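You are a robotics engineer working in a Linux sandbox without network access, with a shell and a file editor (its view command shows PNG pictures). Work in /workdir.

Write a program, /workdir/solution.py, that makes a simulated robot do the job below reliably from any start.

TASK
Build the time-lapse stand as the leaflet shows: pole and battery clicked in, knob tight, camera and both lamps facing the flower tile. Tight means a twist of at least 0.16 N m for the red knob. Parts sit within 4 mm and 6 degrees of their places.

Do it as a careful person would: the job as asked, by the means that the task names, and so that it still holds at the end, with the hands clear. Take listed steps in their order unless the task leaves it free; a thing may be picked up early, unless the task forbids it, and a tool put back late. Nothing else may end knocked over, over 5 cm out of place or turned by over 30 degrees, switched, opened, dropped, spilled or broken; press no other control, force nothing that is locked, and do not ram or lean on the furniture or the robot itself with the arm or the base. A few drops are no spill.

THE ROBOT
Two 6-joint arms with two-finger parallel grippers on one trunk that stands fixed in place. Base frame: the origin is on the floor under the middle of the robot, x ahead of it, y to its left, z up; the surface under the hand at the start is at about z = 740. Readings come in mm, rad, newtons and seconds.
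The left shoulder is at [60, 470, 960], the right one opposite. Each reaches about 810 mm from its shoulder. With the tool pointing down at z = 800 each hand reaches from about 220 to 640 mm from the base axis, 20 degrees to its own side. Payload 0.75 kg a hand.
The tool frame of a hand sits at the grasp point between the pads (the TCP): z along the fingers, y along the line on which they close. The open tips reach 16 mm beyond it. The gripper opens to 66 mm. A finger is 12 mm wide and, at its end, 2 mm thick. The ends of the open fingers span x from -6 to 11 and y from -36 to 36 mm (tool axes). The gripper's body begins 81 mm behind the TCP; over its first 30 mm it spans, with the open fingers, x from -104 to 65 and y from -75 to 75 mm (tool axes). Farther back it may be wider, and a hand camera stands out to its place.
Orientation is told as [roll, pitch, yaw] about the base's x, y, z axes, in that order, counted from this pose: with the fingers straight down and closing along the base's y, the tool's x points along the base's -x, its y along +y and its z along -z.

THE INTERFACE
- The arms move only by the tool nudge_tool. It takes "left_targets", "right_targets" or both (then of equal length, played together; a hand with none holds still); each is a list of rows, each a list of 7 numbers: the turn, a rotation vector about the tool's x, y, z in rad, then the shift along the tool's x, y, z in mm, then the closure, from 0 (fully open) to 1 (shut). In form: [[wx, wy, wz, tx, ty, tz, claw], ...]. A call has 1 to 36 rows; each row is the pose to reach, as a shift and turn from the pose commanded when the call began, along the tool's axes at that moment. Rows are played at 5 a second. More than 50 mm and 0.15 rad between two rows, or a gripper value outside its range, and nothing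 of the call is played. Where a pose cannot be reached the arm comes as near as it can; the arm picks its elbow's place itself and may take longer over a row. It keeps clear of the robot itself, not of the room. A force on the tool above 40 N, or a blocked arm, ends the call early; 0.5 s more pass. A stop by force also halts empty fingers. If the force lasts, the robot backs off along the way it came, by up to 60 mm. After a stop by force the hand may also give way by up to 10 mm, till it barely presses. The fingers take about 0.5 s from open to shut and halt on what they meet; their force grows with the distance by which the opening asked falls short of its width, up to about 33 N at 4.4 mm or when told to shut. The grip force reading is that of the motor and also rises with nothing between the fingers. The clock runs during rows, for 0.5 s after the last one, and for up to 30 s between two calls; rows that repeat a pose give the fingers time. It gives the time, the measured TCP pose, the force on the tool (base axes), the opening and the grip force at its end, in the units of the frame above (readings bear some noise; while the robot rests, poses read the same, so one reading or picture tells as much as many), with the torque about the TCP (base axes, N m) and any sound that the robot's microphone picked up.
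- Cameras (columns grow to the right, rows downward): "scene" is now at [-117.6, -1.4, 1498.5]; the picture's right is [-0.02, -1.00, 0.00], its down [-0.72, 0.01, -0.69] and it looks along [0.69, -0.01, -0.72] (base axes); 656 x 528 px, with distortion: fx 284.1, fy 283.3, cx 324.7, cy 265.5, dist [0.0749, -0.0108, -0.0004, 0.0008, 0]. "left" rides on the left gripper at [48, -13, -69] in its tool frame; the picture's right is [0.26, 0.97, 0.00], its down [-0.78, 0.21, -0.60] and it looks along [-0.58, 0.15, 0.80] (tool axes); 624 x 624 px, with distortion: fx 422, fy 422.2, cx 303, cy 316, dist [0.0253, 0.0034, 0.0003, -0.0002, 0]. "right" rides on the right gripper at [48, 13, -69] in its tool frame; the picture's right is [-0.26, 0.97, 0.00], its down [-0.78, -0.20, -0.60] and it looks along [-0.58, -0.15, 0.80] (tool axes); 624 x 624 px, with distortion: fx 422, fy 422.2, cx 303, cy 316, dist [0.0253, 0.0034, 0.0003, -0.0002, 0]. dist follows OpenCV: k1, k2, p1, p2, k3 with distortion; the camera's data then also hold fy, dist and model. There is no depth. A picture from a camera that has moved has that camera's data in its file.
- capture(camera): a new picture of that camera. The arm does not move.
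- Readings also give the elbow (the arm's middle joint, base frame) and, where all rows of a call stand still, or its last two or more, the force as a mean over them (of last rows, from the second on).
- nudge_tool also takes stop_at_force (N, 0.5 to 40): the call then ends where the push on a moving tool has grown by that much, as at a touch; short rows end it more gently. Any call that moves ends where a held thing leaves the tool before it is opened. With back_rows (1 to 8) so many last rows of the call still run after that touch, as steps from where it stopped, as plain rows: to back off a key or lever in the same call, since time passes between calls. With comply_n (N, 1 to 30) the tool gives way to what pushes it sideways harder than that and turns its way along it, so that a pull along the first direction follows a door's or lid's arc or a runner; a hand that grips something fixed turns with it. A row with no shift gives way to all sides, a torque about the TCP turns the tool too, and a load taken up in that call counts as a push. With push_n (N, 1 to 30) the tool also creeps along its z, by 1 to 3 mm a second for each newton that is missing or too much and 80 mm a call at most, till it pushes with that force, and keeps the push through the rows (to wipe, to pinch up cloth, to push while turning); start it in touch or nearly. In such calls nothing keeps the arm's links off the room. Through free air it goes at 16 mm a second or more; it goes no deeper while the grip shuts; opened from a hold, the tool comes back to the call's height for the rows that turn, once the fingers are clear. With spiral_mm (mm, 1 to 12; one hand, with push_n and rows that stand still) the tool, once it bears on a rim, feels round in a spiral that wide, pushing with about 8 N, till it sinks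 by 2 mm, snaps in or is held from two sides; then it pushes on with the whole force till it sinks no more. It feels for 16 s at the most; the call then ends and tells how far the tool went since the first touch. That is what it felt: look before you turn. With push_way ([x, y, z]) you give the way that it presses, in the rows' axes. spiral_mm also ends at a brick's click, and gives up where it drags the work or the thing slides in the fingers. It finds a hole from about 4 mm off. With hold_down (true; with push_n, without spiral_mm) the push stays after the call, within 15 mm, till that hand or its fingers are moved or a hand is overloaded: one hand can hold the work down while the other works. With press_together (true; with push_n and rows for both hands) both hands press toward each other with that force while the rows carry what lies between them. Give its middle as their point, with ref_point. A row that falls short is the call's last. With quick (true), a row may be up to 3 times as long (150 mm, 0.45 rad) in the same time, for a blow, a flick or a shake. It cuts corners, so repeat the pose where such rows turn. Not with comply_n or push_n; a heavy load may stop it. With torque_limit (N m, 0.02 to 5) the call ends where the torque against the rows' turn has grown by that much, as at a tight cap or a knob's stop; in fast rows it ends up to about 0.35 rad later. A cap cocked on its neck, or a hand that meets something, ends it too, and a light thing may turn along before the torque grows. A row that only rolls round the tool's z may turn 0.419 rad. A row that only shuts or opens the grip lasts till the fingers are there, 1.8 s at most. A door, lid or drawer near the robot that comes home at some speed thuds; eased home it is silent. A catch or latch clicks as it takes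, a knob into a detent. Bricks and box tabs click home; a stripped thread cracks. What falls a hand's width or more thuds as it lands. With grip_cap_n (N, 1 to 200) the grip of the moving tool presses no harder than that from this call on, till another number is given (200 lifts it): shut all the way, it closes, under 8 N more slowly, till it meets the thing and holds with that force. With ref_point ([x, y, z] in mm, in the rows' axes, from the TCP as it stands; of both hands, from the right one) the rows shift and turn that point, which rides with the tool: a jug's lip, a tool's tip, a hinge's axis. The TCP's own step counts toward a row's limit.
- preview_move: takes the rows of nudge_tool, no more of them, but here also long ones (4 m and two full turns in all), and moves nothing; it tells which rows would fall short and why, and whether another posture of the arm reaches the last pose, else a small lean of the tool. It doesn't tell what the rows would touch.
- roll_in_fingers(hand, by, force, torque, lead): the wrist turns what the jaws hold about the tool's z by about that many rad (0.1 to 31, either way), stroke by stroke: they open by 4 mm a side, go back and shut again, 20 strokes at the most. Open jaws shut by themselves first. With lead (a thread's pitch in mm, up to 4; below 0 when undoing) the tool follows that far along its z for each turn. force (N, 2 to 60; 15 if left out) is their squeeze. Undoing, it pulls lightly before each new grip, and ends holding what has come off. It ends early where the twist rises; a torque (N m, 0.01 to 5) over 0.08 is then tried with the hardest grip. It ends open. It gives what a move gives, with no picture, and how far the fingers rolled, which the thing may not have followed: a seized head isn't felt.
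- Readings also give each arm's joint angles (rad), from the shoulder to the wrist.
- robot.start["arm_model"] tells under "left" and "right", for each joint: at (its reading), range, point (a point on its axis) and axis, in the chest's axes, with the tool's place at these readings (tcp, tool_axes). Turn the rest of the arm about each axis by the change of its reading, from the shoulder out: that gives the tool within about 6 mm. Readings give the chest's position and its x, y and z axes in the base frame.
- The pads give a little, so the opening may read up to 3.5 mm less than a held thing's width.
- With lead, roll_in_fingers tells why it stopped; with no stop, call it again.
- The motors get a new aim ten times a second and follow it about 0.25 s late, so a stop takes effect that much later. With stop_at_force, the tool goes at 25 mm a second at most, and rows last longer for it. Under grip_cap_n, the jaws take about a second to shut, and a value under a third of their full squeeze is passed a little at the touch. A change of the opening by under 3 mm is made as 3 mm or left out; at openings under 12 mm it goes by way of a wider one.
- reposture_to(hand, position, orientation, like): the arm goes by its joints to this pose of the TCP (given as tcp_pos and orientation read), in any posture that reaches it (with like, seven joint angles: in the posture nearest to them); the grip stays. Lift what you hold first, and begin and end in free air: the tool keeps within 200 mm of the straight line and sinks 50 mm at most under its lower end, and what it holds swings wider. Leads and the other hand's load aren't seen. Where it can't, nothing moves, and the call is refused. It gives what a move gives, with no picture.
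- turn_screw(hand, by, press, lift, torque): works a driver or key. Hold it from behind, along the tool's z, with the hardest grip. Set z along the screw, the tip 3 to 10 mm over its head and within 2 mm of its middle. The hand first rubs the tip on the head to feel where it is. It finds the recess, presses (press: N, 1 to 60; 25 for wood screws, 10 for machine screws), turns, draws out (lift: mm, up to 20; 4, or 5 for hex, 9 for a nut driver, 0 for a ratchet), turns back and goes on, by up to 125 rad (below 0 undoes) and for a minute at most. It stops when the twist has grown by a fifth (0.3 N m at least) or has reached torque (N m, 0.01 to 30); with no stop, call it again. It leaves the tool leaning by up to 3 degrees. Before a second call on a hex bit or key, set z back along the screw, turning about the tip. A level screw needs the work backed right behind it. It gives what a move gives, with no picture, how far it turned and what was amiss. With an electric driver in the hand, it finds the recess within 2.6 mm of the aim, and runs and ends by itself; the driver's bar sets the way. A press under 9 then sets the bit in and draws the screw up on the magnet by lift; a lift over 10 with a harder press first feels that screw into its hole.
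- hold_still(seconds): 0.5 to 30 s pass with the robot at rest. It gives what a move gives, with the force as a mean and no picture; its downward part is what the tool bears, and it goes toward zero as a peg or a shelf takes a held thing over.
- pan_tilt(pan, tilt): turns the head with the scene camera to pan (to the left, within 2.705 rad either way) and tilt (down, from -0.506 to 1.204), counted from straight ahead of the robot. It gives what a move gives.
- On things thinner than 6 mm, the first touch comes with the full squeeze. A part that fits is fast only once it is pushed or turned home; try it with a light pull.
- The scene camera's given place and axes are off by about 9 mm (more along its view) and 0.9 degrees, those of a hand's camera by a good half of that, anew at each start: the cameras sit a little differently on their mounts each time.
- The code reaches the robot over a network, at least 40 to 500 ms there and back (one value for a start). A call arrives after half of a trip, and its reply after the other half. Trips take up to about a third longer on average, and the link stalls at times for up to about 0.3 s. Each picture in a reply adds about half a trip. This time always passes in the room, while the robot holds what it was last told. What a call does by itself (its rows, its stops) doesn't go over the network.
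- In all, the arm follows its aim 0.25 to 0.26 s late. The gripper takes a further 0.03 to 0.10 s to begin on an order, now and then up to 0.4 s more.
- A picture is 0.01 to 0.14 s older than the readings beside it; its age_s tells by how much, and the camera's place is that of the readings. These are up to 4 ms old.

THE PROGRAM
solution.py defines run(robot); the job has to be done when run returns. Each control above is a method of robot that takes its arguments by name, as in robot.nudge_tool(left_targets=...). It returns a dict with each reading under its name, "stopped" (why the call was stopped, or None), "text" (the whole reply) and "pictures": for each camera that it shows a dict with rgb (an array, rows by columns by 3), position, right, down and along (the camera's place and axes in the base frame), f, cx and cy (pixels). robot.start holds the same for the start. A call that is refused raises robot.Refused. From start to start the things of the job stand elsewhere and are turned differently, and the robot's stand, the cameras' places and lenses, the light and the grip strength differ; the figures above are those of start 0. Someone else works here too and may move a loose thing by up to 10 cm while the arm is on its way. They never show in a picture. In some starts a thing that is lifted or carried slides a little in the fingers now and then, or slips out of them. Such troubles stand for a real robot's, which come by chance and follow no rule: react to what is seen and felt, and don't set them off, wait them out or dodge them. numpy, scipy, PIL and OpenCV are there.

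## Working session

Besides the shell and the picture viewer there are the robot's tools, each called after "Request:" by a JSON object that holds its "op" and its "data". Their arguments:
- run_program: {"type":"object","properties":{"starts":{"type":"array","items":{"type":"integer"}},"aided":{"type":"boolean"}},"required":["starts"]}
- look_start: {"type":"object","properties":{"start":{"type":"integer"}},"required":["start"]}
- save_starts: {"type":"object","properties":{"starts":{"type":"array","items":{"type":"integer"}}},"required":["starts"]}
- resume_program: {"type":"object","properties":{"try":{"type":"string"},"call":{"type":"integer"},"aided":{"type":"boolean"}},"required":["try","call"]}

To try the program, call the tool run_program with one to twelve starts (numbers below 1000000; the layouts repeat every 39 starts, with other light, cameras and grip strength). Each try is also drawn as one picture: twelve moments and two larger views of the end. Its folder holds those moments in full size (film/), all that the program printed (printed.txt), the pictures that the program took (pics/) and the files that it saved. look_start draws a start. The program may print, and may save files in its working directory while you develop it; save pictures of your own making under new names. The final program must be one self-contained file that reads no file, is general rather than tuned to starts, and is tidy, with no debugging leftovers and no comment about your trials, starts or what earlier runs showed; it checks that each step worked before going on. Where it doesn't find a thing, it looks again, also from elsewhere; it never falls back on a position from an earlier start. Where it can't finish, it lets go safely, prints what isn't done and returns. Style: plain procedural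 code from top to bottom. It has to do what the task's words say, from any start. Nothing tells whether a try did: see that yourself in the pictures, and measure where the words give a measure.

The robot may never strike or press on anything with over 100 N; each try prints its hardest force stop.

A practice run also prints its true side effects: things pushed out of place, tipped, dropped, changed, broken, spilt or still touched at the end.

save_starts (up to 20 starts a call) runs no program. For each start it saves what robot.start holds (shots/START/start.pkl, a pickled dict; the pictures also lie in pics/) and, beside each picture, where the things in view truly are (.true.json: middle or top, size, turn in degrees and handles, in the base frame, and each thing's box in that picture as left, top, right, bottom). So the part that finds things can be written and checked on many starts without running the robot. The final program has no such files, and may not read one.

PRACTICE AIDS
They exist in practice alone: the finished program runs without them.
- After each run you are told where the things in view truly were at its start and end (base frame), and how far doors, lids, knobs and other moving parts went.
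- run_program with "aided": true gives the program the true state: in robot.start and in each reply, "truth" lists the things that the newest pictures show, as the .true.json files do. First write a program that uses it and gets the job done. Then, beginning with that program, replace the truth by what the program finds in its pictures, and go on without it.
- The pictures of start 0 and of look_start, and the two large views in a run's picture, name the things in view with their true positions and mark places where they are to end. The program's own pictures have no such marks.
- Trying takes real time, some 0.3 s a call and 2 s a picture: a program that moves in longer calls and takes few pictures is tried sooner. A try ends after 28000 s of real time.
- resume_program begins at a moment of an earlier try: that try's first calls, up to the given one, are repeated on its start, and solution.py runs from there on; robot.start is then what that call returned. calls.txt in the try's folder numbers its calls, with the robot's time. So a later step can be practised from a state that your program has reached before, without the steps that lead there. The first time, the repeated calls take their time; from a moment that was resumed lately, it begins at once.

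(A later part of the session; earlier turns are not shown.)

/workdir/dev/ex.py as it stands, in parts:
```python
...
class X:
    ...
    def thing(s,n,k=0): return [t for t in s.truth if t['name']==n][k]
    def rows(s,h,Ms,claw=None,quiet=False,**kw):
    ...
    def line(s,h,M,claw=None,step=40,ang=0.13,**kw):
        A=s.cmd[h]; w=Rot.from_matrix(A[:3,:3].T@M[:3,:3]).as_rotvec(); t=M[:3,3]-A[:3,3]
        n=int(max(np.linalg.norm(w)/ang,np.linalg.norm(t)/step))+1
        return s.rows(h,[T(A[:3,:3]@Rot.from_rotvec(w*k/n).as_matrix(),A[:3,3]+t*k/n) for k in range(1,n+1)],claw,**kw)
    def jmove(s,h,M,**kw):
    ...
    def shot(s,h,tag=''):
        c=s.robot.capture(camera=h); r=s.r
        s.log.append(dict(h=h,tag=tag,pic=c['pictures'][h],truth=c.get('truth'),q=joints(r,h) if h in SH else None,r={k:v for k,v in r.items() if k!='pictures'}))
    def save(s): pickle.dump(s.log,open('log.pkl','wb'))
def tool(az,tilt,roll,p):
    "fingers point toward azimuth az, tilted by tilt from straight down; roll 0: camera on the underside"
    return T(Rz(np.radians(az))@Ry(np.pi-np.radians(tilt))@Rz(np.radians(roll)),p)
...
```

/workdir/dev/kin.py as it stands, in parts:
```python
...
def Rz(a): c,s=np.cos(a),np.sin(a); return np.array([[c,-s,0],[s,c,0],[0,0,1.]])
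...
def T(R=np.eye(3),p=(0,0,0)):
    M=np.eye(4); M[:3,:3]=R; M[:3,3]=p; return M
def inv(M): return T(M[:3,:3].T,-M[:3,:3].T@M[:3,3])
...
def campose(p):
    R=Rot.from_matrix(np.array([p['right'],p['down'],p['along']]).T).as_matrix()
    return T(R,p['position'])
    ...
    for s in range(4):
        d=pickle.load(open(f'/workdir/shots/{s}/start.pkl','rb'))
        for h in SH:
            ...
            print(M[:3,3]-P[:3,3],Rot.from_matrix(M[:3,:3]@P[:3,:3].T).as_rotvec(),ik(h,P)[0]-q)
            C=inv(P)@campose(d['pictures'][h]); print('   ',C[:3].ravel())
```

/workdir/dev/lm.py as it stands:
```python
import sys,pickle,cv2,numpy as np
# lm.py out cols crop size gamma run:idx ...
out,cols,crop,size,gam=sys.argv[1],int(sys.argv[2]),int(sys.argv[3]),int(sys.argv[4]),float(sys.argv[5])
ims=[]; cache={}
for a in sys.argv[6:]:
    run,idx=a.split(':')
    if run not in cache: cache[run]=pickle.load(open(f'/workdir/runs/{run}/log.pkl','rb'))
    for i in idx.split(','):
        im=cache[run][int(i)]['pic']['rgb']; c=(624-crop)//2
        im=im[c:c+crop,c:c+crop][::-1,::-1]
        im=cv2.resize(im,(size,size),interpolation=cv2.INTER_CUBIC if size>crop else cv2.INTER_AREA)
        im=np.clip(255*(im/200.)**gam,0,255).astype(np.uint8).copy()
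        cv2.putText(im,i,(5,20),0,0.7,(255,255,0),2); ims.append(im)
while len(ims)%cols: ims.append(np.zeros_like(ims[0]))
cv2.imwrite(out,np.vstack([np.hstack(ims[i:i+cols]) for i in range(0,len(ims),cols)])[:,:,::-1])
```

View /tmp/a.png

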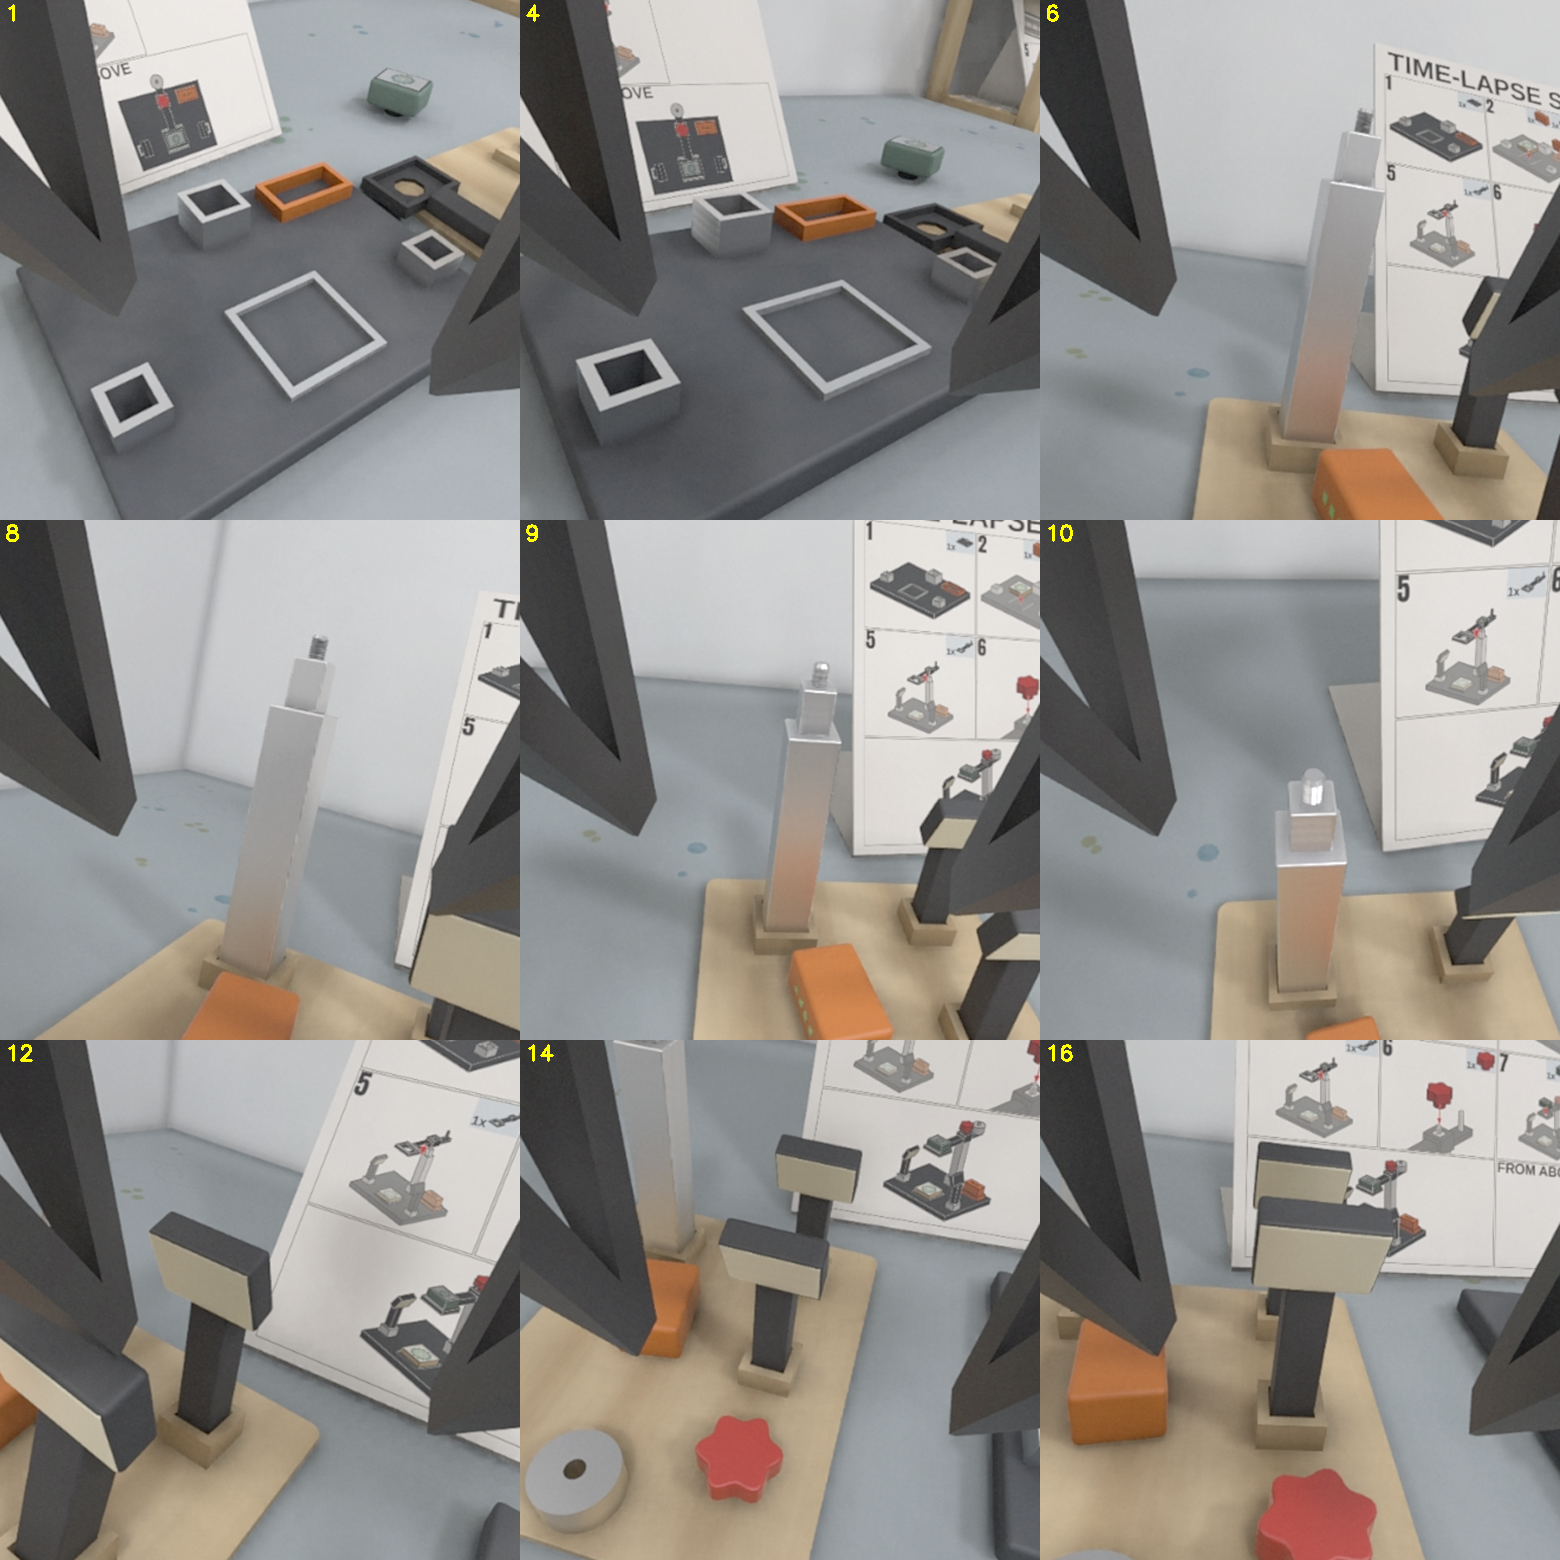

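```bash
cd /workdir; python3 dev/lm.py /tmp/a.png 3 440 520 0.6 006_start16:15,16,18,19,21,22,9,11,23
```

```text
(no output)
```

View /tmp/a.png

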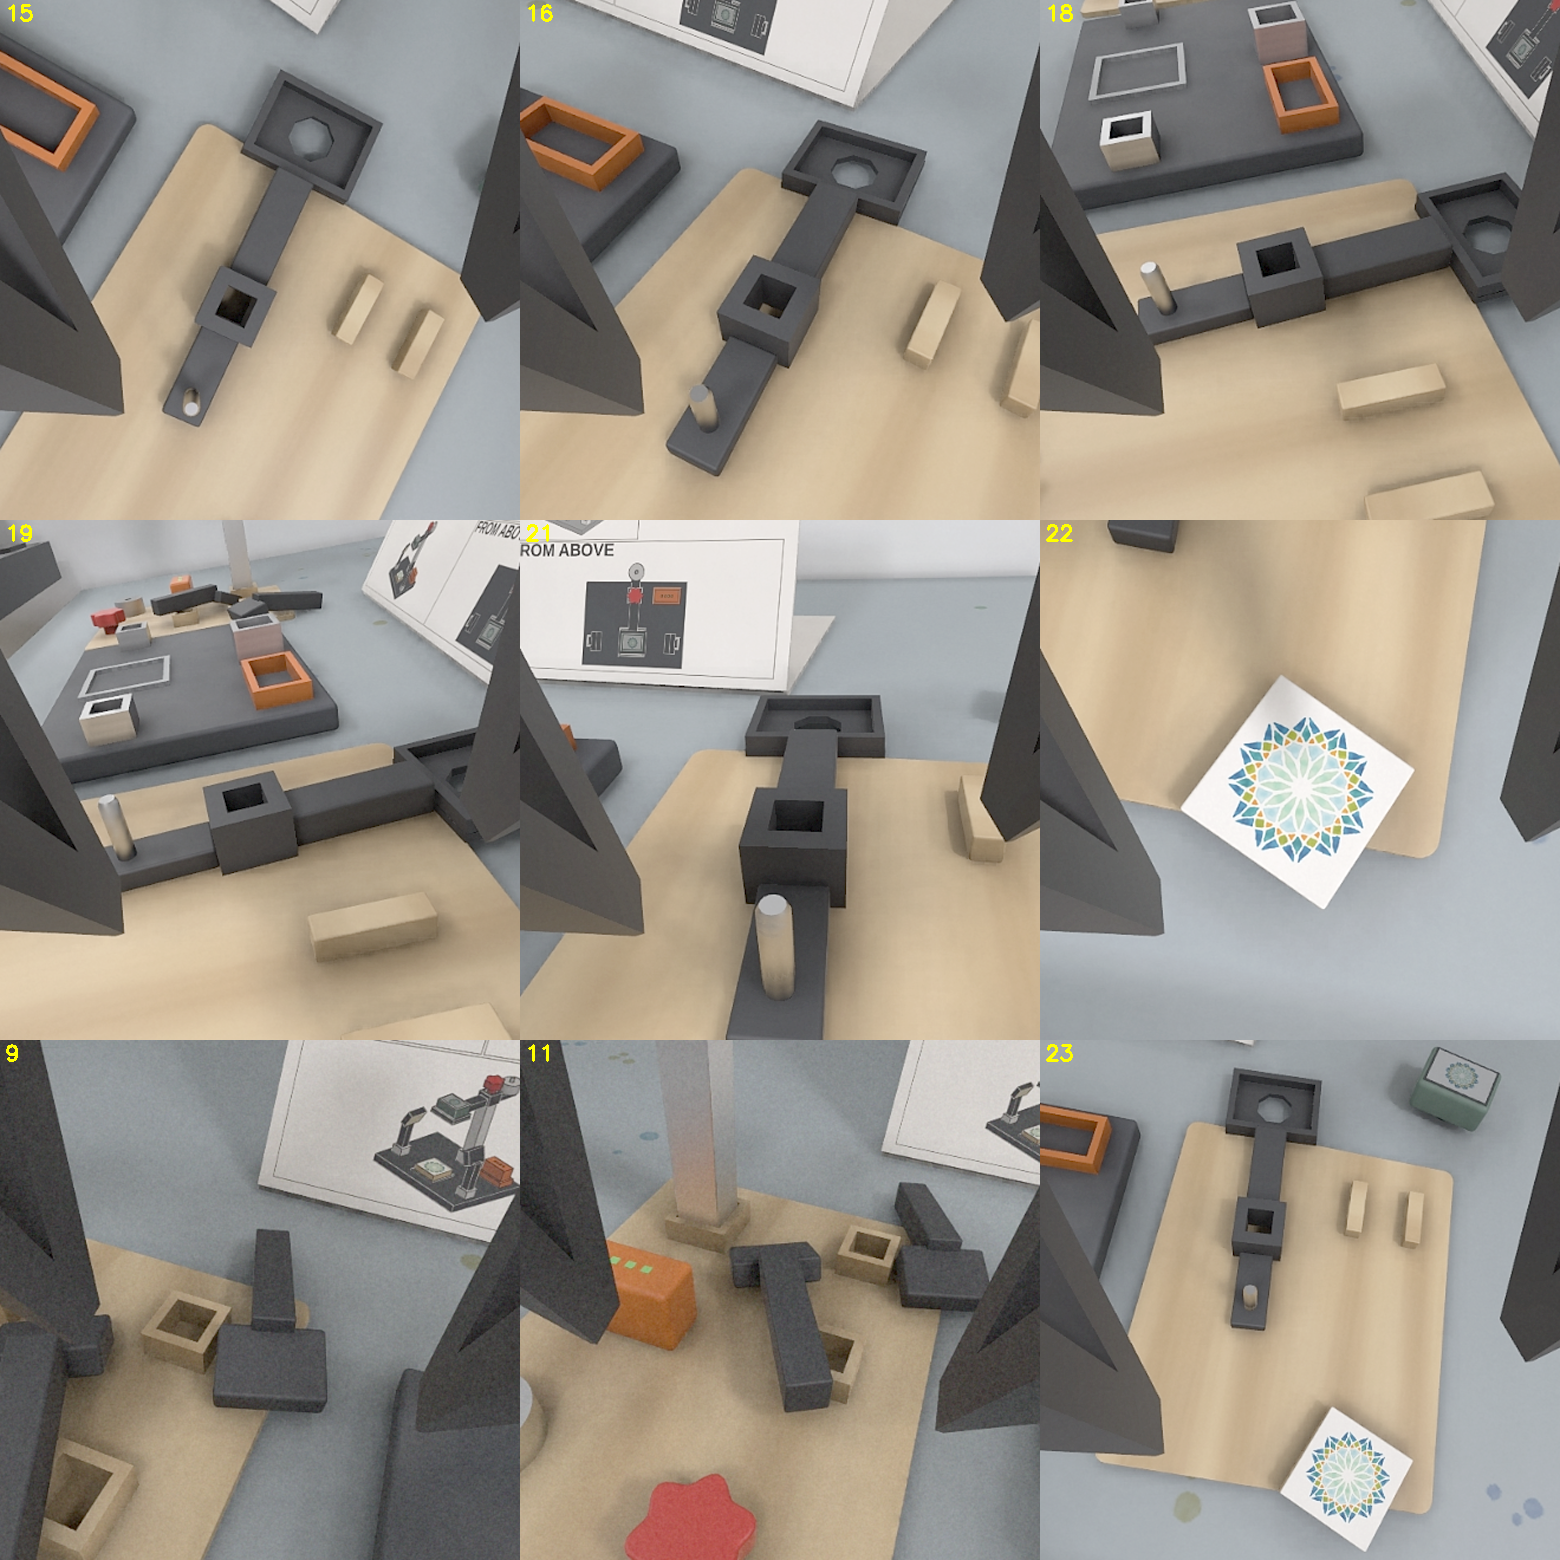

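```bash
cd /workdir; cat > solution.py <<'E'
import sys; sys.path.insert(0,'/workdir/dev')
from ex import *
def run(robot):
    x=X(robot)
    x.jmove('right',tool(30,0,0,[280,-330,1050]))
    b=x.thing('stand base'); B=T(Rz(np.radians(b['yaw'])),b['centre'][:2]+[740])
    p=(B@[-100,-25,33,1])[:3]
    h='left'
    x.jmove(h,tool(0,0,0,p+[0,0,120])); x.shot(h)
    x.line(h,tool(0,0,0,p+[0,0,40]),step=20); x.shot(h)
    x.line(h,tool(0,0,0,p+[0,0,14]),step=10); x.shot(h)
    x.rows(h,[x.cmd[h]]*3,claw=1); x.shot(h)
    print(robot.hold_still(seconds=1)['text'])
    for k in range(1,9):
        x.line(h,tool(0,0,0,p+[-15*k,0,14]),step=8)
    x.shot(h); x.shot('scene')
    for k in range(1,5):
        x.line(h,tool(-10*k,0,0,p+[-120,0,14]),step=8)
    x.shot('scene')
    for k in range(1,4):
        x.line(h,tool(-40,0,0,p+[-120,0,14+10*k]),step=8)
    x.shot('scene')
    x.line(h,tool(-40,0,0,p+[-120,0,14]),step=8)
    x.rows(h,[x.cmd[h]]*3,claw=0)
    x.line(h,tool(-40,0,0,p+[-120,0,140]))
    x.save()
E
```

```text
(no output)
```

Request:
{"op": "run_program", "data": {"starts": [30], "aided": true}}

```text
start 30: the program ran to its end; ended at 33 s after 32 calls; force stops 0; side effects: none; picture: runs/007_start30/film.png
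truly, at the start (base frame, mm): stand base middle [458.0, 95.0, 763.0], turned -90.0 degrees; flower tile middle [292.0, -202.0, 754.0], turned -23.0 degrees; camera boom middle [427.0, -84.0, 765.0], turned 92.0 degrees; counterweight middle [335.0, 404.0, 756.0], turned 179.0 degrees; little camera middle [617.0, -181.0, 758.0], turned 22.0 degrees; little lamp middle [500.0, 345.0, 800.0], turned -90.0 degrees; little lamp middle [420.0, 344.0, 800.0], turned -90.0 degrees; orange battery middle [440.0, 417.0, 759.0], turned -169.0 degrees; square pole middle [501.0, 440.0, 833.0], turned -90.0 degrees; red knob middle [362.0, 340.0, 758.0], turned -77.0 degrees; boom and camera board middle [408.0, -165.0, 748.0], turned -90.0 degrees; pole and lamp board middle [431.0, 394.0, 750.0], turned -90.0 degrees; camera stand leaflet middle [703.0, 178.0, 873.0], turned -84.0 degrees
truly, at the end (base frame, mm): stand base middle [393.0, 103.0, 763.0], turned -77.0 degrees; flower tile middle [292.0, -202.0, 754.0], turned -23.0 degrees; camera boom middle [427.0, -84.0, 765.0], turned 92.0 degrees; counterweight middle [335.0, 404.0, 756.0], turned 179.0 degrees; little camera middle [617.0, -181.0, 758.0], turned 22.0 degrees; little lamp middle [500.0, 345.0, 800.0], turned -90.0 degrees; little lamp middle [420.0, 344.0, 800.0], turned -90.0 degrees; orange battery middle [440.0, 417.0, 759.0], turned -169.0 degrees; square pole middle [501.0, 440.0, 833.0], turned -90.0 degrees; red knob middle [362.0, 340.0, 758.0], turned -77.0 degrees; pole and lamp board middle [431.0, 394.0, 750.0], turned -90.0 degrees; boom and camera board middle [408.0, -165.0, 748.0], turned -90.0 degrees; camera stand leaflet middle [703.0, 178.0, 873.0], turned -84.0 degrees
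.319, 0.0, 1.946, 0.005, 1.517, 0.042]
right_elbow: [28.0, -489.9, 1264.0]
chest position: [-0.1, 0.0, 960.0]
chest axes: [[1.0, 0.0, 0.0001], [0.0, 1.0, -0.0001], [-0.0001, 0.0001, 1.0]]
head pan, tilt: [0.178, 0.81]
11.5 l at [437.4 202.4 790.8] err [19.4  7.4  3.8] [-0.3 -1.7  1.4] F [17.3, -5.7, -0.9] M [0.25, 0.0, 0.06] w 27.9 32.1 
12.5 l at [419.7 203.3 786.5] err [16.7  8.3 -0.5] [ 0.1 -1.2  1.5] F [15.5, -6.3, -0.4] M [0.31, -0.01, 0.1] w 28.1 32.3 
13.6 l at [403.8 204.6 783.9] err [15.8  9.6 -3.1] [ 0.3 -0.8  3.2] F [15.9, -5.8, 0.5] M [0.3, -0.02, 0.29] w 28.2 31.9 
14.6 l at [388.8 205.4 781.7] err [15.8 10.4 -5.3] [ 0.5 -0.5  4.3] F [14.7, -5.8, -0.9] M [0.4, -0.01, 0.44] w 28.2 31.6 
15.6 l at [372.7 206.  780.2] err [14.7 11.  -6.8] [ 0.6 -0.4  4.5] F [14.1, -5.5, -3.0] M [0.34, 0.1, 0.46] w 28.3 32.3 
16.6 l at [358.5 205.8 778.9] err [15.5 10.8 -8.1] [ 0.8 -0.3  4.6] F [13.8, -6.0, -4.6] M [0.38, 0.08, 0.5] w 28.6 32.0 
17.6 l at [340.3 205.  778.9] err [12.3 10.  -8.1] [ 1.  -0.1  4.5] F [13.4, -6.1, -7.2] M [0.37, 0.11, 0.51] w 28.9 31.4 
18.6 l at [324.1 204.2 778.4] err [11.1  9.2 -8.6] [ 1.1 -0.1  3.2] F [11.7, -6.2, -5.6] M [0.38, 0.14, 0.31] w 28.9 31.6 
19.9 l at [319.9 203.9 778.5] err [ 6.9  8.9 -8.5] [1.3 0.4 3.9] F [5.5, -1.5, -6.1] M [-0.13, -0.07, 0.39] w 29.7 31.9 
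21.0 l at [319.4 204.8 778.5] err [ 6.4  9.8 -8.5] [1.  0.5 8.2] F [8.4, -3.9, -3.1] M [0.26, 0.16, 1.06] w 29.5 32.5 
22.6 l at [311.  212.2 778.3] err [-2.  17.2 -8.7] [2.6 1.6 1.7] F [1.4, -0.6, 1.3] M [0.09, 0.03, 0.0] w 0.0 25.2 stopped in row 2 (left hand): the held thing left the tool; the commanded pose is now the measured one
23.6 l at [311.8 213.1 778.4] err [-1.2 18.1 -8.6] [2.7 1.8 2.4] F [0.9, -0.9, 1.6] M [0.08, 0.14, 0.05] w 0.0 25.7 
24.8 l at [309.7 214.6 782.1] err [ -3.3  19.6 -14.9] [3.1 2.1 2.1] F [1.9, -1.9, -5.4] M [-0.08, -0.12, 0.01] w 0.0 25.3 
25.8 l at [308.  216.  790.2] err [ -5.   21.  -16.8] [3.5 2.6 1.7] F [0.8, -1.2, -5.8] M [-0.1, -0.16, -0.03] w 0.0 24.8 
26.8 l at [309.3 214.8 800.6] err [ -3.7  19.8 -16.4] [3.4 2.5 1.7] F [0.4, -1.1, -5.4] M [-0.1, -0.12, 0.01] w 0.0 24.9 
28.4 l at [312.8 211.  786. ] err [-0.2 16.  -1. ] [2.3 1.4 1.8] F [-1.8, 1.4, 13.4] M [0.13, 0.11, -0.01] w 0.0 24.7 
31.3 l at [312.5 211.1 785.9] err [-0.5 16.1 -1.1] [2.3 1.5 1.8] F [0.2, 0.6, 0.2] M [-0.16, -0.14, 0.04] w 66.0 0.1 
32.7 l at [312.8 209.6 896.6] err [ -0.2  14.6 -16.4] [3.2 2.2 2. ] F [1.1, -0.4, -4.5] M [-0.14, -0.08, 0.0] w 66.0 0.0
```

```bash
cd /workdir; cat > /tmp/top.py <<'E'
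import sys; sys.path.insert(0,'/workdir/dev')
from kin import *
import cv2,json
ims=[]
for s in map(int,sys.argv[1:]):
    p=pickle.load(open(f'/workdir/shots/{s}/start.pkl','rb'))['pictures']['scene']
    C=inv(campose(p)); sc=4
    X,Y=np.meshgrid(np.arange(950,50,-sc),np.arange(780,-780,-sc),indexing='ij')
    P=np.stack([X,Y,0*X+742,0*X+1],-1)@C.T
    x,y=P[...,0]/P[...,2],P[...,1]/P[...,2]; r=x*x+y*y; k=1+p['dist'][0]*r+p['dist'][1]*r*r
    im=cv2.remap(p['rgb'],(p['f']*x*k+p['cx']).astype('f4'),(p['fy']*y*k+p['cy']).astype('f4'),1)
    im=np.clip(255*(im/190.)**0.7,0,255).astype(np.uint8)
    for xx in (200,300,400): cv2.line(im,(0,(950-xx)//sc),(12,(950-xx)//sc),(255,255,0)); cv2.line(im,(190,(950-xx)//sc),(200,(950-xx)//sc),(255,255,0))
    for yy in (470,-470): cv2.circle(im,((780-yy)//sc,(950-60)//sc),575//sc,(0,255,0))
    cv2.putText(im,str(s),(5,20),0,0.7,(255,255,0),2); ims.append(im)
while len(ims)%4: ims.append(0*ims[0])
cv2.imwrite('/tmp/a.png',np.vstack([np.hstack(ims[i:i+4]) for i in range(0,len(ims),4)])[:,:,::-1])
E
python3 /tmp/top.py 0 1 2 4 5 8 9 11 12 13 15 17 20 22 25 26 29 30 32 33 34 35 37 38
```

```text
(no output)
```

View /tmp/a.png

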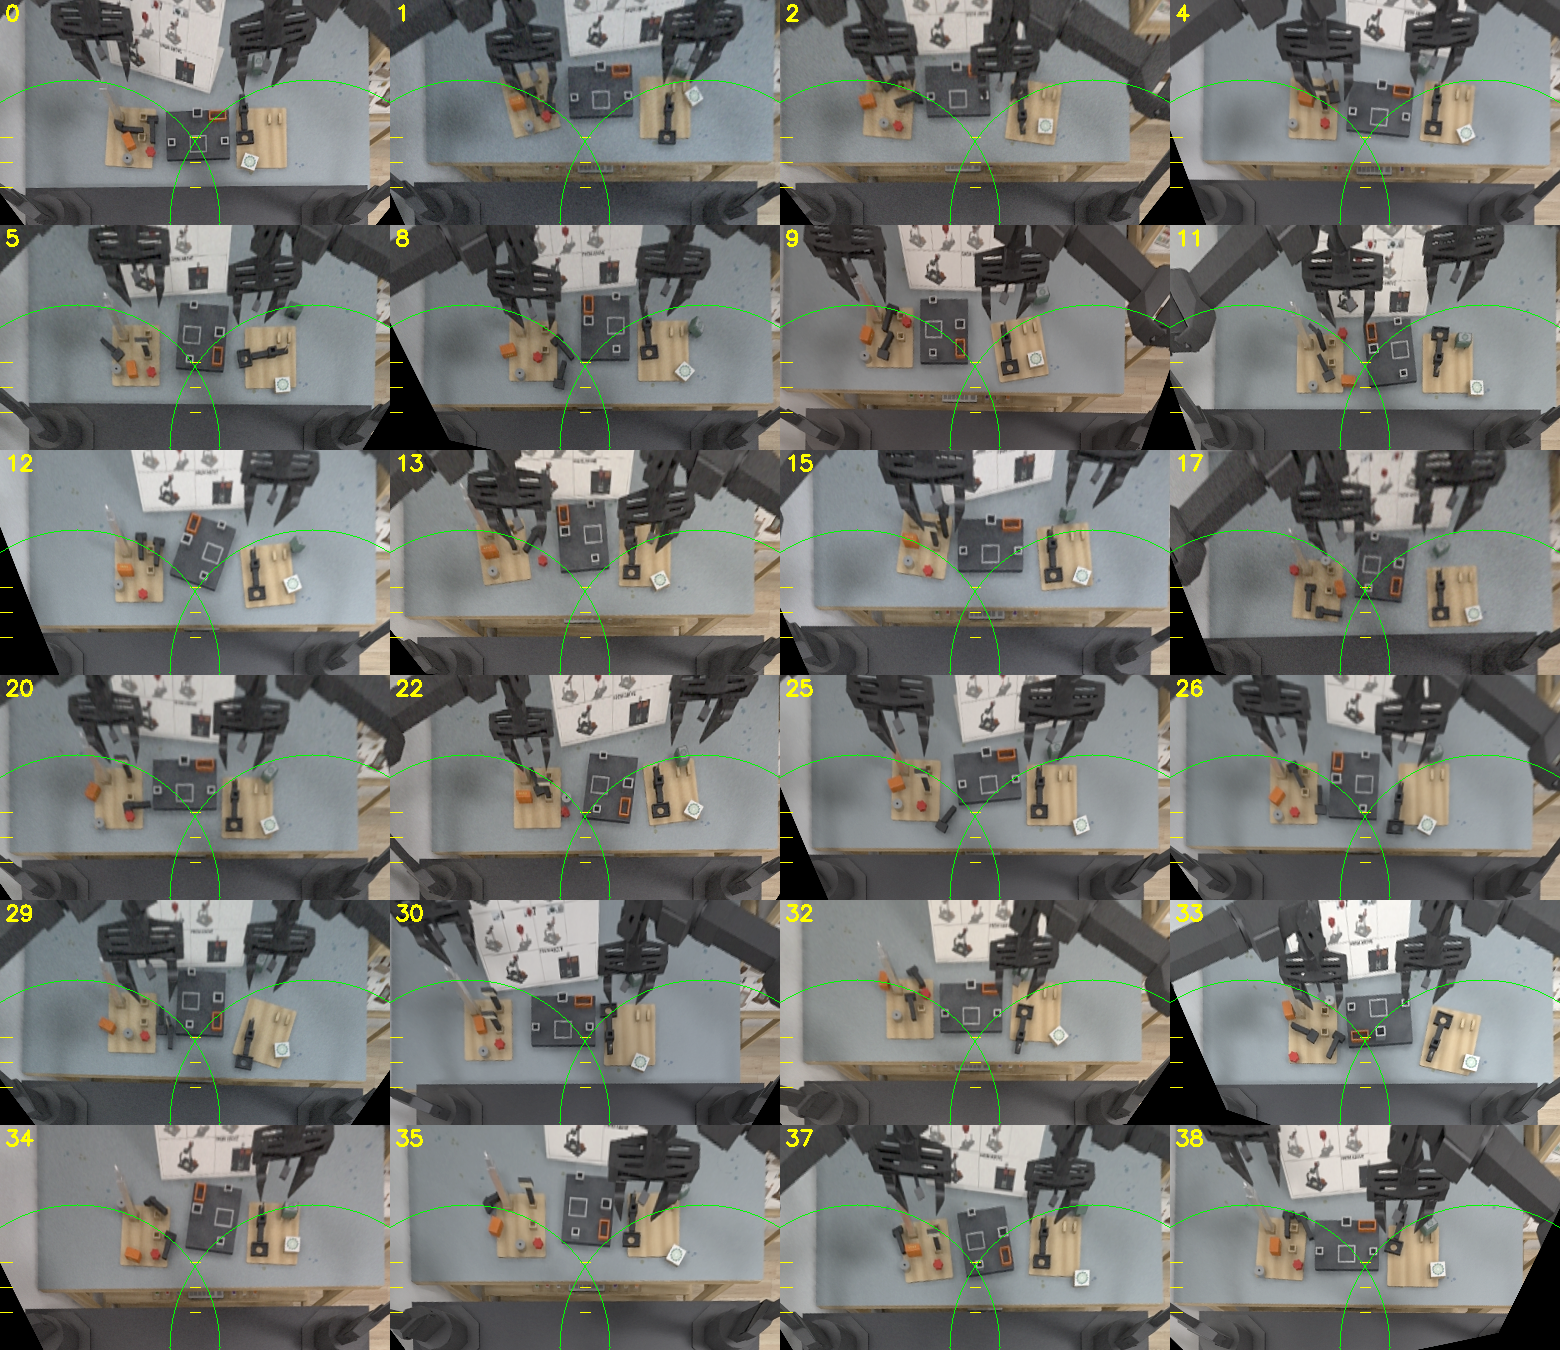

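```bash
cd /workdir; cat > dev/vis.py <<'E'
import sys; sys.path.insert(0,'/workdir/dev')
from kin import *
import cv2
from types import SimpleNamespace as NS
def app(M,P): return P@M[:3,:3].T+M[:3,3]
def unit(v): return v/np.maximum(np.linalg.norm(v,axis=-1,keepdims=True),1e-9)
def twist(x): return T(cv2.Rodrigues(np.asarray(x[:3],float))[0],x[3:])
def untwist(M): return np.r_[Rot.from_matrix(M[:3,:3]).as_rotvec(),M[:3,3]]
def prism(poly,z0,z1,mat,r=0.,smooth=False,M=np.eye(4),solid=True,hole=False):
    return NS(poly=np.array(poly,float),z0=z0,z1=z1,mat=mat,r=r,smooth=smooth,M=M,solid=solid,hole=hole)
def box(x,y,sx,sy,z0,z1,mat,**k):
    return [prism([(x-sx/2,y-sy/2),(x+sx/2,y-sy/2),(x+sx/2,y+sy/2),(x-sx/2,y+sy/2)],z0,z1,mat,**k)]
def frame(x,y,sx,sy,w,z0,z1,mat):
    return sum([box(x+s*(sx+w)/2,y,w,sy+2*w,z0,z1,mat)+box(x,y+s*(sy+w)/2,sx,w,z0,z1,mat) for s in(-1,1)],[])
def cyl(x,y,rad,z0,z1,mat,n=24,ph=0.,smooth=True,**k):
    a=np.arange(n)*2*np.pi/n+ph
    return [prism(np.c_[x+rad*np.cos(a),y+rad*np.sin(a)],z0,z1,mat,smooth=smooth,**k)]
def planes_of(s):
    e=unit(np.roll(s.poly,-1,0)-s.poly); n=np.c_[e[:,1],-e[:,0]]
    N=np.r_[np.c_[n,0*n[:,0]],[[0,0,-1],[0,0,1]]]; d=np.r_[(n*s.poly).sum(1),-s.z0,s.z1]
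    N=N@s.M[:3,:3].T
    return np.c_[N,d+N@s.M[:3,3]]
def inside(m,P,pad=0.):
    if not len(P): return np.zeros(0,bool)
    return (np.maximum.reduceat(P@m.planes[:,:3].T-m.planes[:,3],m.first,1)<pad).any(1)
def model(solids,step=2.5,counts=None):
    m=NS(solids=solids); pl=[planes_of(s) for s in solids if s.solid and not s.hole]
    m.planes=np.vstack(pl); m.first=np.cumsum([0]+[len(p) for p in pl[:-1]])
    rows=[]; m.counts=[]; up=np.array([0,0,1.])
    for i,s in enumerate(solids):
        e=unit(np.roll(s.poly,-1,0)-s.poly); n=np.c_[e[:,1],-e[:,0],0*e[:,0]]; n0=np.roll(n,1,0)
        core=np.c_[s.poly,0*e[:,0]]-s.r*(n+n0)/(1+(n*n0).sum(1))[:,None]
        z0,z1=s.z0+s.r,s.z1-s.r; k=len(core); sg=-1 if s.hole else 1
        for j in range(k):
            a,b=core[j],core[(j+1)%k]
            for A,B,n1,n2,sm in [(a+z0*up,b+z0*up,sg*n[j],-up,0),(a+z1*up,b+z1*up,sg*n[j],up,0),(a+z0*up,a+z1*up,sg*n0[j],sg*n[j],s.smooth)]:
                L=np.linalg.norm(B-A)
                c=counts[len(m.counts)] if counts else int(round(L/step/(1 if L<80 else 1.6))) or int(s.smooth and not sm)
                m.counts.append(c)
                for u in (np.arange(c)+.5)/max(c,1):
                    R=s.M[:3,:3]
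                    rows.append(np.r_[app(s.M,A+u*(B-A)),R@(B-A)/L,R@n1,R@n2,s.r,sm,i,s.hole or not s.solid])
    E=np.array(rows); m.P,m.t,m.n1,m.n2=E[:,:3],E[:,3:6],E[:,6:9],E[:,9:12]; m.r,m.smooth,m.sid=E[:,12],E[:,13]>0,E[:,14].astype(int)
    S=m.P+m.r[:,None]*(m.n1+m.n2)/(1+(m.n1*m.n2).sum(1))[:,None]
    a,b,c=[inside(m,S+0.12*(u*m.n1+v*m.n2)) for u,v in[(1,-1),(-1,1),(1,1)]]
    square=np.abs((m.n1*m.n2).sum(1))<0.1
    m.concave=square&c&(a^b)&(m.r==0)
    m.ok=(E[:,15]>0)|np.where(square,~(a|b|c),~c)|m.concave
    m.n1,m.n2=np.where((m.concave&b)[:,None],m.n1,np.where((m.concave&a)[:,None],-m.n1,m.n1)),np.where((m.concave&b)[:,None],-m.n2,m.n2)
    m.mid=(m.P.min(0)+m.P.max(0))/2; m.rad=np.linalg.norm(m.P-m.mid,axis=1).max()+m.r.max()
    return m
def blocked(m,eye,P,pad=0.):
    "rays from eye to P, in the model's frame"
    D=(P-eye)@m.planes[:,:3].T; h=m.planes[:,3]+pad-m.planes[:,:3]@eye
    t=h/np.where(np.abs(D)<1e-9,1e-9,D)
    a=np.maximum.reduceat(np.where(D<0,t,0),m.first,1); b=np.minimum.reduceat(np.where(D>=0,t,1),m.first,1)
    return (np.maximum(a,0)<np.minimum(b,1)).any(1)
def project(pic,P):
    z=np.maximum(P[...,2],1.); x,y=P[...,0]/z,P[...,1]/z; r=np.minimum(x*x+y*y,3.); k1,k2,p1,p2=pic['dist'][:4]
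    k=1+r*(k1+k2*r)
    return np.stack([pic['f']*(x*k+2*p1*x*y+p2*(r+2*x*x))+pic['cx'],pic['fy']*(y*k+2*p2*x*y+p1*(r+2*y*y))+pic['cy']],-1)
def prep(pic):
    if 'img' not in pic: pic['img']=cv2.GaussianBlur(np.sqrt(pic['rgb'].astype(np.float32)+8)*16,(0,0),0.6)
    return pic['img']
def sample(img,uv):
    uv=uv.astype(np.float32); sh=uv.shape[:-1]; uv=uv.reshape(sh[0],-1,2)
    return cv2.remap(img,uv[...,0],uv[...,1],cv2.INTER_LINEAR,borderMode=cv2.BORDER_REPLICATE).reshape(*sh,-1)
def surface(m,eye,idx=slice(None)):
    P,n1,n2,t=m.P[idx],m.n1[idx],m.n2[idx],m.t[idx]
    v=unit(eye-P); f1,f2=(n1*v).sum(1),(n2*v).sum(1); sil=(f1>0)!=(f2>0)
    out=unit(n1+n2); side=unit(np.cross(t,v)); side*=np.sign((side*out).sum(1))[:,None]
    way=np.where(sil[:,None],side,out)
    return P+m.r[idx,None]*way,way,sil,f1,f2
def edges(m,M,pic,others=()):
    eye=inv(M)[:3,3]; S,way,sil,f1,f2=surface(m,eye)
    ok=m.ok&np.where(m.concave,(f1>0)&(f2>0),sil|((f1>0)&(f2>0)&~m.smooth))
    C=app(M,S); uv=project(pic,C); H,W=pic['rgb'].shape[:2]
    ok&=(C[:,2]>15)&(uv>4).all(1)&(uv[:,0]<W-5)&(uv[:,1]<H-5)&(np.abs((unit(eye-S)*m.t).sum(1))<0.97)
    i=np.flatnonzero(ok)
    lift=0.25+0.45*m.r[i]
    i=i[~blocked(m,eye,S[i]+lift[:,None]*unit(m.n1[i]+m.n2[i]))]
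    for o,Mo,pad in others:
        I=inv(Mo); i=i[~blocked(o,I[:3,3],app(I,C[i]*0.995),pad)]
    return NS(i=i,S=S[i],sil=sil[i],way=way[i],t=m.t[i],w=np.where(sil[i],1,np.where(m.r[i]>1.2,0.1,0.6))*np.where(m.concave[i],0.3,1))
def image_edges(e,M,pic):
    C=app(M,e.S); uv=project(pic,C); d=unit(project(pic,C+0.3*e.t@M[:3,:3].T)-uv); n=np.c_[d[:,1],-d[:,0]]
    n*=np.where(((project(pic,C+0.3*e.way@M[:3,:3].T)-uv)*n).sum(1)<0,-1,1)[:,None]
    return C,uv,n,d
def profiles(pic,uv,n,d,reach):
    s=np.arange(-reach-1,reach+1.01,0.5)
    p=sample(prep(pic),uv[:,None,None]+s[None,:,None,None]*n[:,None,None]+np.array([-1.5,0,1.5])[None,None,:,None]*d[:,None,None]).mean(2)
    g=np.sqrt(((p[:,4:]-p[:,:-4])**2).mean(2))
    return s[2:-2],g
def peaks(s,g):
    pk=(g[:,1:-1]>=g[:,:-2])&(g[:,1:-1]>g[:,2:])
    off=0.25*(g[:,:-2]-g[:,2:])/np.minimum(g[:,:-2]-2*g[:,1:-1]+g[:,2:],-1e-6)
    st=g[:,1:-1]; st=pk*st**2/(st**2+5.**2)*np.sqrt(st/np.maximum(g.max(1,keepdims=True),1e-6))
    return s[1:-1]+np.clip(off,-.5,.5),st
def jac(pic,C,n,M,c):
    "pixels along n per turn about c and shift, both in the model's axes"
    a=pic['f']/C[:,2:]*np.c_[n,-(n*C[:,:2]).sum(1)/C[:,2]]@M[:3,:3]
    return np.c_[np.cross((C-M[:3,3])@M[:3,:3]-c,a),a]
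def about(x,c): return T(p=c)@twist(x)@T(p=-np.asarray(c))
def refine(m,M,pic,others=(),sigmas=(5,3,2,1.2,0.8),prior=(0.15,15)):
    M0=M; W=np.diag(1/np.repeat(prior,3)**2); H=np.zeros((6,6)); x0=np.zeros(6); sc=0
    for sg in sigmas:
        e=edges(m,M,pic,others)
        if len(e.i)<8: return NS(M=M,H=H,score=0,n=0)
        C,uv,n,d=image_edges(e,M,pic); pos,st=peaks(*profiles(pic,uv,n,d,int(2.5*sg+1.5))); J=jac(pic,C,n,M,m.mid); x=np.zeros(6)
        for _ in range(5):
            k=st*np.exp(-0.5*((pos-(J@x)[:,None])/sg)**2); tot=k.sum(1); r=(k*pos).sum(1)/(tot+1e-9); w=e.w*tot/(tot+0.15)
            H=J.T@(w[:,None]*J)/sg**2
            x=np.linalg.solve(H+W,J.T@(w*r)/sg**2-W@x0)
        x0+=x; M=M@about(x,m.mid); sc=(e.w*np.minimum(k.max(1)*1.5,1)).sum()/e.w.sum()
    return NS(M=M,H=H,score=sc,n=len(e.i),e=e,r=r-J@x,w=w)
def oriented(pic,spread):
    key='ori%d'%spread
    if key not in pic:
        im=cv2.GaussianBlur(prep(pic),(0,0),0.8); gx,gy=cv2.Sobel(im,5,1,0)/4,cv2.Sobel(im,5,0,1)/4
        a,b,c=(gx*gx).mean(2),(gx*gy).mean(2),(gy*gy).mean(2); mag=a+c; ang=0.5*np.arctan2(2*b,a-c); st=mag/(mag+25)
        K=cv2.getStructuringElement(cv2.MORPH_ELLIPSE,(2*spread+1,)*2); out=[]
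        for k in range(12):
            o=(st*np.cos(ang-k*np.pi/12)**16).astype(np.float32); o=cv2.GaussianBlur(cv2.dilate(o,K),(0,0),spread/2+.3)
            out.append(o-0.7*cv2.blur(o,(41,41)))
        pic[key]=np.array(out)
    return pic[key]
def search(m,M,pic,Ms,others=(),spread=3,most=150):
    e=edges(m,M,pic,others)
    if len(e.i)<8: return np.zeros(len(Ms))
    k=np.flatnonzero(e.w>0.4); k=k[np.linspace(0,len(k)-1,min(most,len(k))).astype(int)]
    S,t=e.S[k],e.t[k]; O=oriented(pic,spread)
    C=S@Ms[:,:3,:3].transpose(0,2,1)+Ms[:,None,:3,3]; uv=project(pic,C); d=project(pic,C+t@Ms[:,:3,:3].transpose(0,2,1))-uv
    b=np.round(np.arctan2(d[...,0],-d[...,1])*12/np.pi).astype(int)%12
    u,v=np.round(uv).astype(int).transpose(2,0,1); ins=(u>=0)&(v>=0)&(u<O.shape[2])&(v<O.shape[1])
    return (O[b,v*ins,u*ins]*ins).mean(1)
def wobble(m,M,pic,others=(),deg=7,roll=5,scale=0.06):
    c=app(M,m.mid); g=np.radians(np.arange(-deg,deg+.01,0.7))
    X=np.array([[a,b,r] for a in g for b in g for r in np.radians(np.linspace(-roll,roll,5))])
    Ms=np.tile(np.eye(4),(len(X),1,1)); Ms[:,:3,:3]=Rot.from_rotvec(X).as_matrix()
    Ms=np.concatenate([T(p=c*s)@Ms@M for s in (-scale,0,scale)])
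    sc=search(m,M,pic,Ms,others,4); best=None; taken=[]
    for i in np.argsort(-sc)[:200]:
        if any(np.abs(X[i%len(X)]-X[j%len(X)])[:2].max()<0.02 for j in taken): continue
        taken.append(i); f=refine(m,Ms[i],pic,others,(6,4,3,2,1.2,0.8))
        if best is None or f.score*f.n**.3>best.score*best.n**.3: best=f
        if len(taken)>=3: break
    return best
def draw(pic,items,crop=None,size=624,others=()):
    im=np.clip(255*(pic['rgb']/200.)**0.6,0,255).astype(np.uint8); H,W=im.shape[:2]
    pts=[project(pic,app(M,edges(m,M,pic,others).S)) for m,M in items]
    x0,y0,s=0,0,max(H,W)
    if crop is not None and len(pts[0]):
        a,b=pts[0].min(0),pts[0].max(0); s=(b-a).max()+2*crop; x0,y0=(a+b)/2-s/2
    k=size/s
    im=cv2.warpAffine(im,np.array([[k,0,-k*x0],[0,k,-k*y0]]),(size,size),flags=cv2.INTER_CUBIC)
    for j,p in enumerate(pts):
        for u,v in p: cv2.circle(im,(int((u-x0)*k*16),int((v-y0)*k*16)),14,[(0,255,0),(255,0,255),(0,255,255),(255,255,0),(255,0,0),(0,0,255)][j%6],-1,cv2.LINE_AA,4)
    return im[::-1,::-1].copy() if H==W else im
def sheet(ims,cols,out='/tmp/a.png'):
    ims=list(ims)
    while len(ims)%cols: ims.append(0*ims[0])
    cv2.imwrite(out,np.vstack([np.hstack(ims[i:i+cols]) for i in range(0,len(ims),cols)])[:,:,::-1])
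def load(run): return pickle.load(open(f'/workdir/runs/{run}/log.pkl','rb'))
def shape_fit(build,par,free,views,step=2.5,rounds=(2,1.5,1,.8,.8),others=lambda v:()):
    "views: list of NS(pic,M). fits the shape's numbers and each view's pose"
    par=dict(par)
    for sg in rounds:
        m=model(build(**par),step); ms=[model(build(**{**par,k:par[k]+0.02}),step,m.counts) for k in free]
        A=np.eye(len(free))*0.5; b=np.zeros(len(free))
        for v in views:
            f=refine(m,v.M,v.pic,others(v),(sg*1.5,sg,sg)); v.M=f.M; v.score=f.score
            if not f.n: continue
            C,uv,n,d=image_edges(f.e,f.M,v.pic); J=jac(v.pic,C,n,f.M,m.mid); eye=inv(f.M)[:3,3]
            S0=surface(m,eye,f.e.i)[0]
            K=np.array([((surface(o,eye,f.e.i)[0]-S0)*J[:,3:]).sum(1)/0.02 for o in ms]).T
            w=f.w[:,None]; G=np.linalg.solve(J.T@(w*J)+1e-3*np.eye(6),J.T@(w*K)); K=K-J@G
            A+=K.T@(w*K); b+=K.T@(f.w*f.r)
        x=np.linalg.solve(A,b)
        for k,d in zip(free,x): par[k]+=d
    sd=np.sqrt(np.diag(np.linalg.inv(A)))*0.5
    print(', '.join('%s=%.2f(%.2f)'%(k,par[k],s) for k,s in zip(free,sd)),'| scores',np.round([v.score for v in views],2))
    return par,model(build(**par),step)
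E
cat > dev/fitbase.py <<'E'
from vis import *
np.set_printoptions(precision=2,suppress=True,linewidth=170)
def base(W=250,D=190,H=22,r=2.5,ty=-25,ti=58,tw=4,th=5,lx=100,ly=-25,li=17,lw=5,lh=16,py=65,pi=27,pw=5,ph=24,bx=72,by=65,bl=57,bi=27,bw=4,bh=12):
    return box(0,0,W,D,0,H,'dark',r=r)+frame(0,ty,ti,ti,tw,H,H+th,'m')+frame(lx,ly,li,li,lw,H,H+lh,'m')+frame(-lx,ly,li,li,lw,H,H+lh,'m')+frame(0,py,pi,pi,pw,H,H+ph,'m')+frame(bx,by,bl,bi,bw,H,H+bh,'o')
import inspect
def defaults(f): return {k:v.default for k,v in inspect.signature(f).parameters.items()}
if __name__=='__main__':
    par=defaults(base); m=model(base(**par),3); views=[]
    for run,B in [('006_start30',T(Rz(np.radians(-90)),[458,95,740])),('006_start16',T(Rz(np.radians(-88)),[411,-62,740]))]:
        for l in load(run):
            if l['tag']!='stand base': continue
            C=campose(l['pic']); f=wobble(m,inv(C)@B,l['pic']); views.append(NS(pic=l['pic'],M=f.M,B=B,C=C))
    free=[k for k in par if k not in('W','D')]
    par,m=shape_fit(base,par,free,views,3,(4,4,3,3,2,2,1.5,1,.8,.8))
    for v in views:
        Ct=v.B@inv(v.M); print(Ct[:3,3]-v.C[:3,3],np.degrees(Rot.from_matrix(Ct[:3,:3]@v.C[:3,:3].T).as_rotvec()))
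    sheet([draw(v.pic,[(m,v.M)],5,750) for v in [views[i] for i in (0,4,10,14)]],2)
E
cd dev; time python3 fitbase.py
```

```text
H=12.97(0.24), r=-4.28(0.13), ty=-28.88(0.03), ti=57.74(0.04), tw=3.80(0.02), th=3.71(0.04), lx=102.45(0.04), ly=-28.40(0.03), li=17.93(0.03), lw=4.58(0.02), lh=17.81(0.04), py=69.08(0.05), pi=26.93(0.05), pw=4.69(0.03), ph=26.42(0.04), bx=76.76(0.03), by=68.34(0.05), bl=62.72(0.04), bi=30.16(0.04), bw=0.01(0.02), bh=13.51(0.04) | scores [0.54 0.56 0.48 0.44 0.51 0.41 0.54 0.48 0.43 0.6  0.52 0.53 0.5  0.59 0.55 0.57 0.49 0.54 0.41]
[36.02  3.66  7.2 ] [-2.41  4.94  0.56]
[14.98 12.76 -2.7 ] [-4.37  1.57 -0.56]
[-12.05 -10.81  13.76] [-1.3   0.99  2.04]
[-11.35   4.47   2.49] [-1.32 -2.04  1.63]
[ 15.98  -5.18 -13.32] [-3.24 -0.7   0.25]
[ 2.27  1.23 11.65] [-2.65  1.97  1.95]
[ 21.75 -11.58 -18.37] [ 1.21  1.11 -0.15]
[ 3.49 -3.47 -6.12] [-1.13  1.08 -1.68]
[ 10.66  -3.3  -17.26] [ 0.24  0.14 -1.03]
[ 16.75   4.96 -15.72] [-1.48  0.81  2.36]
[ -2.53 -18.88  -0.96] [ 1.47 -0.56  5.69]
[-11.09 -15.74  -0.36] [3.62 0.05 6.54]
[ -6.1   -7.09 -16.23] [-0.97 -0.69  4.01]
[49.36 -1.43 -4.88] [-3.29  6.32  3.25]
[ 29.04 -12.05 -15.48] [-1.99  1.06  5.76]
[31.42  4.46  6.7 ] [-5.15  2.8   2.62]
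[ 24.28  -2.38 -21.73] [-1.76  1.92  6.51]
[ 26.73  -5.87 -14.37] [-3.21  0.3   6.17]
[14.68 -1.69 -1.16] [-3.5   2.71  3.43]
real	0m29.086s
user	0m37.830s
sys	0m1.101s
```

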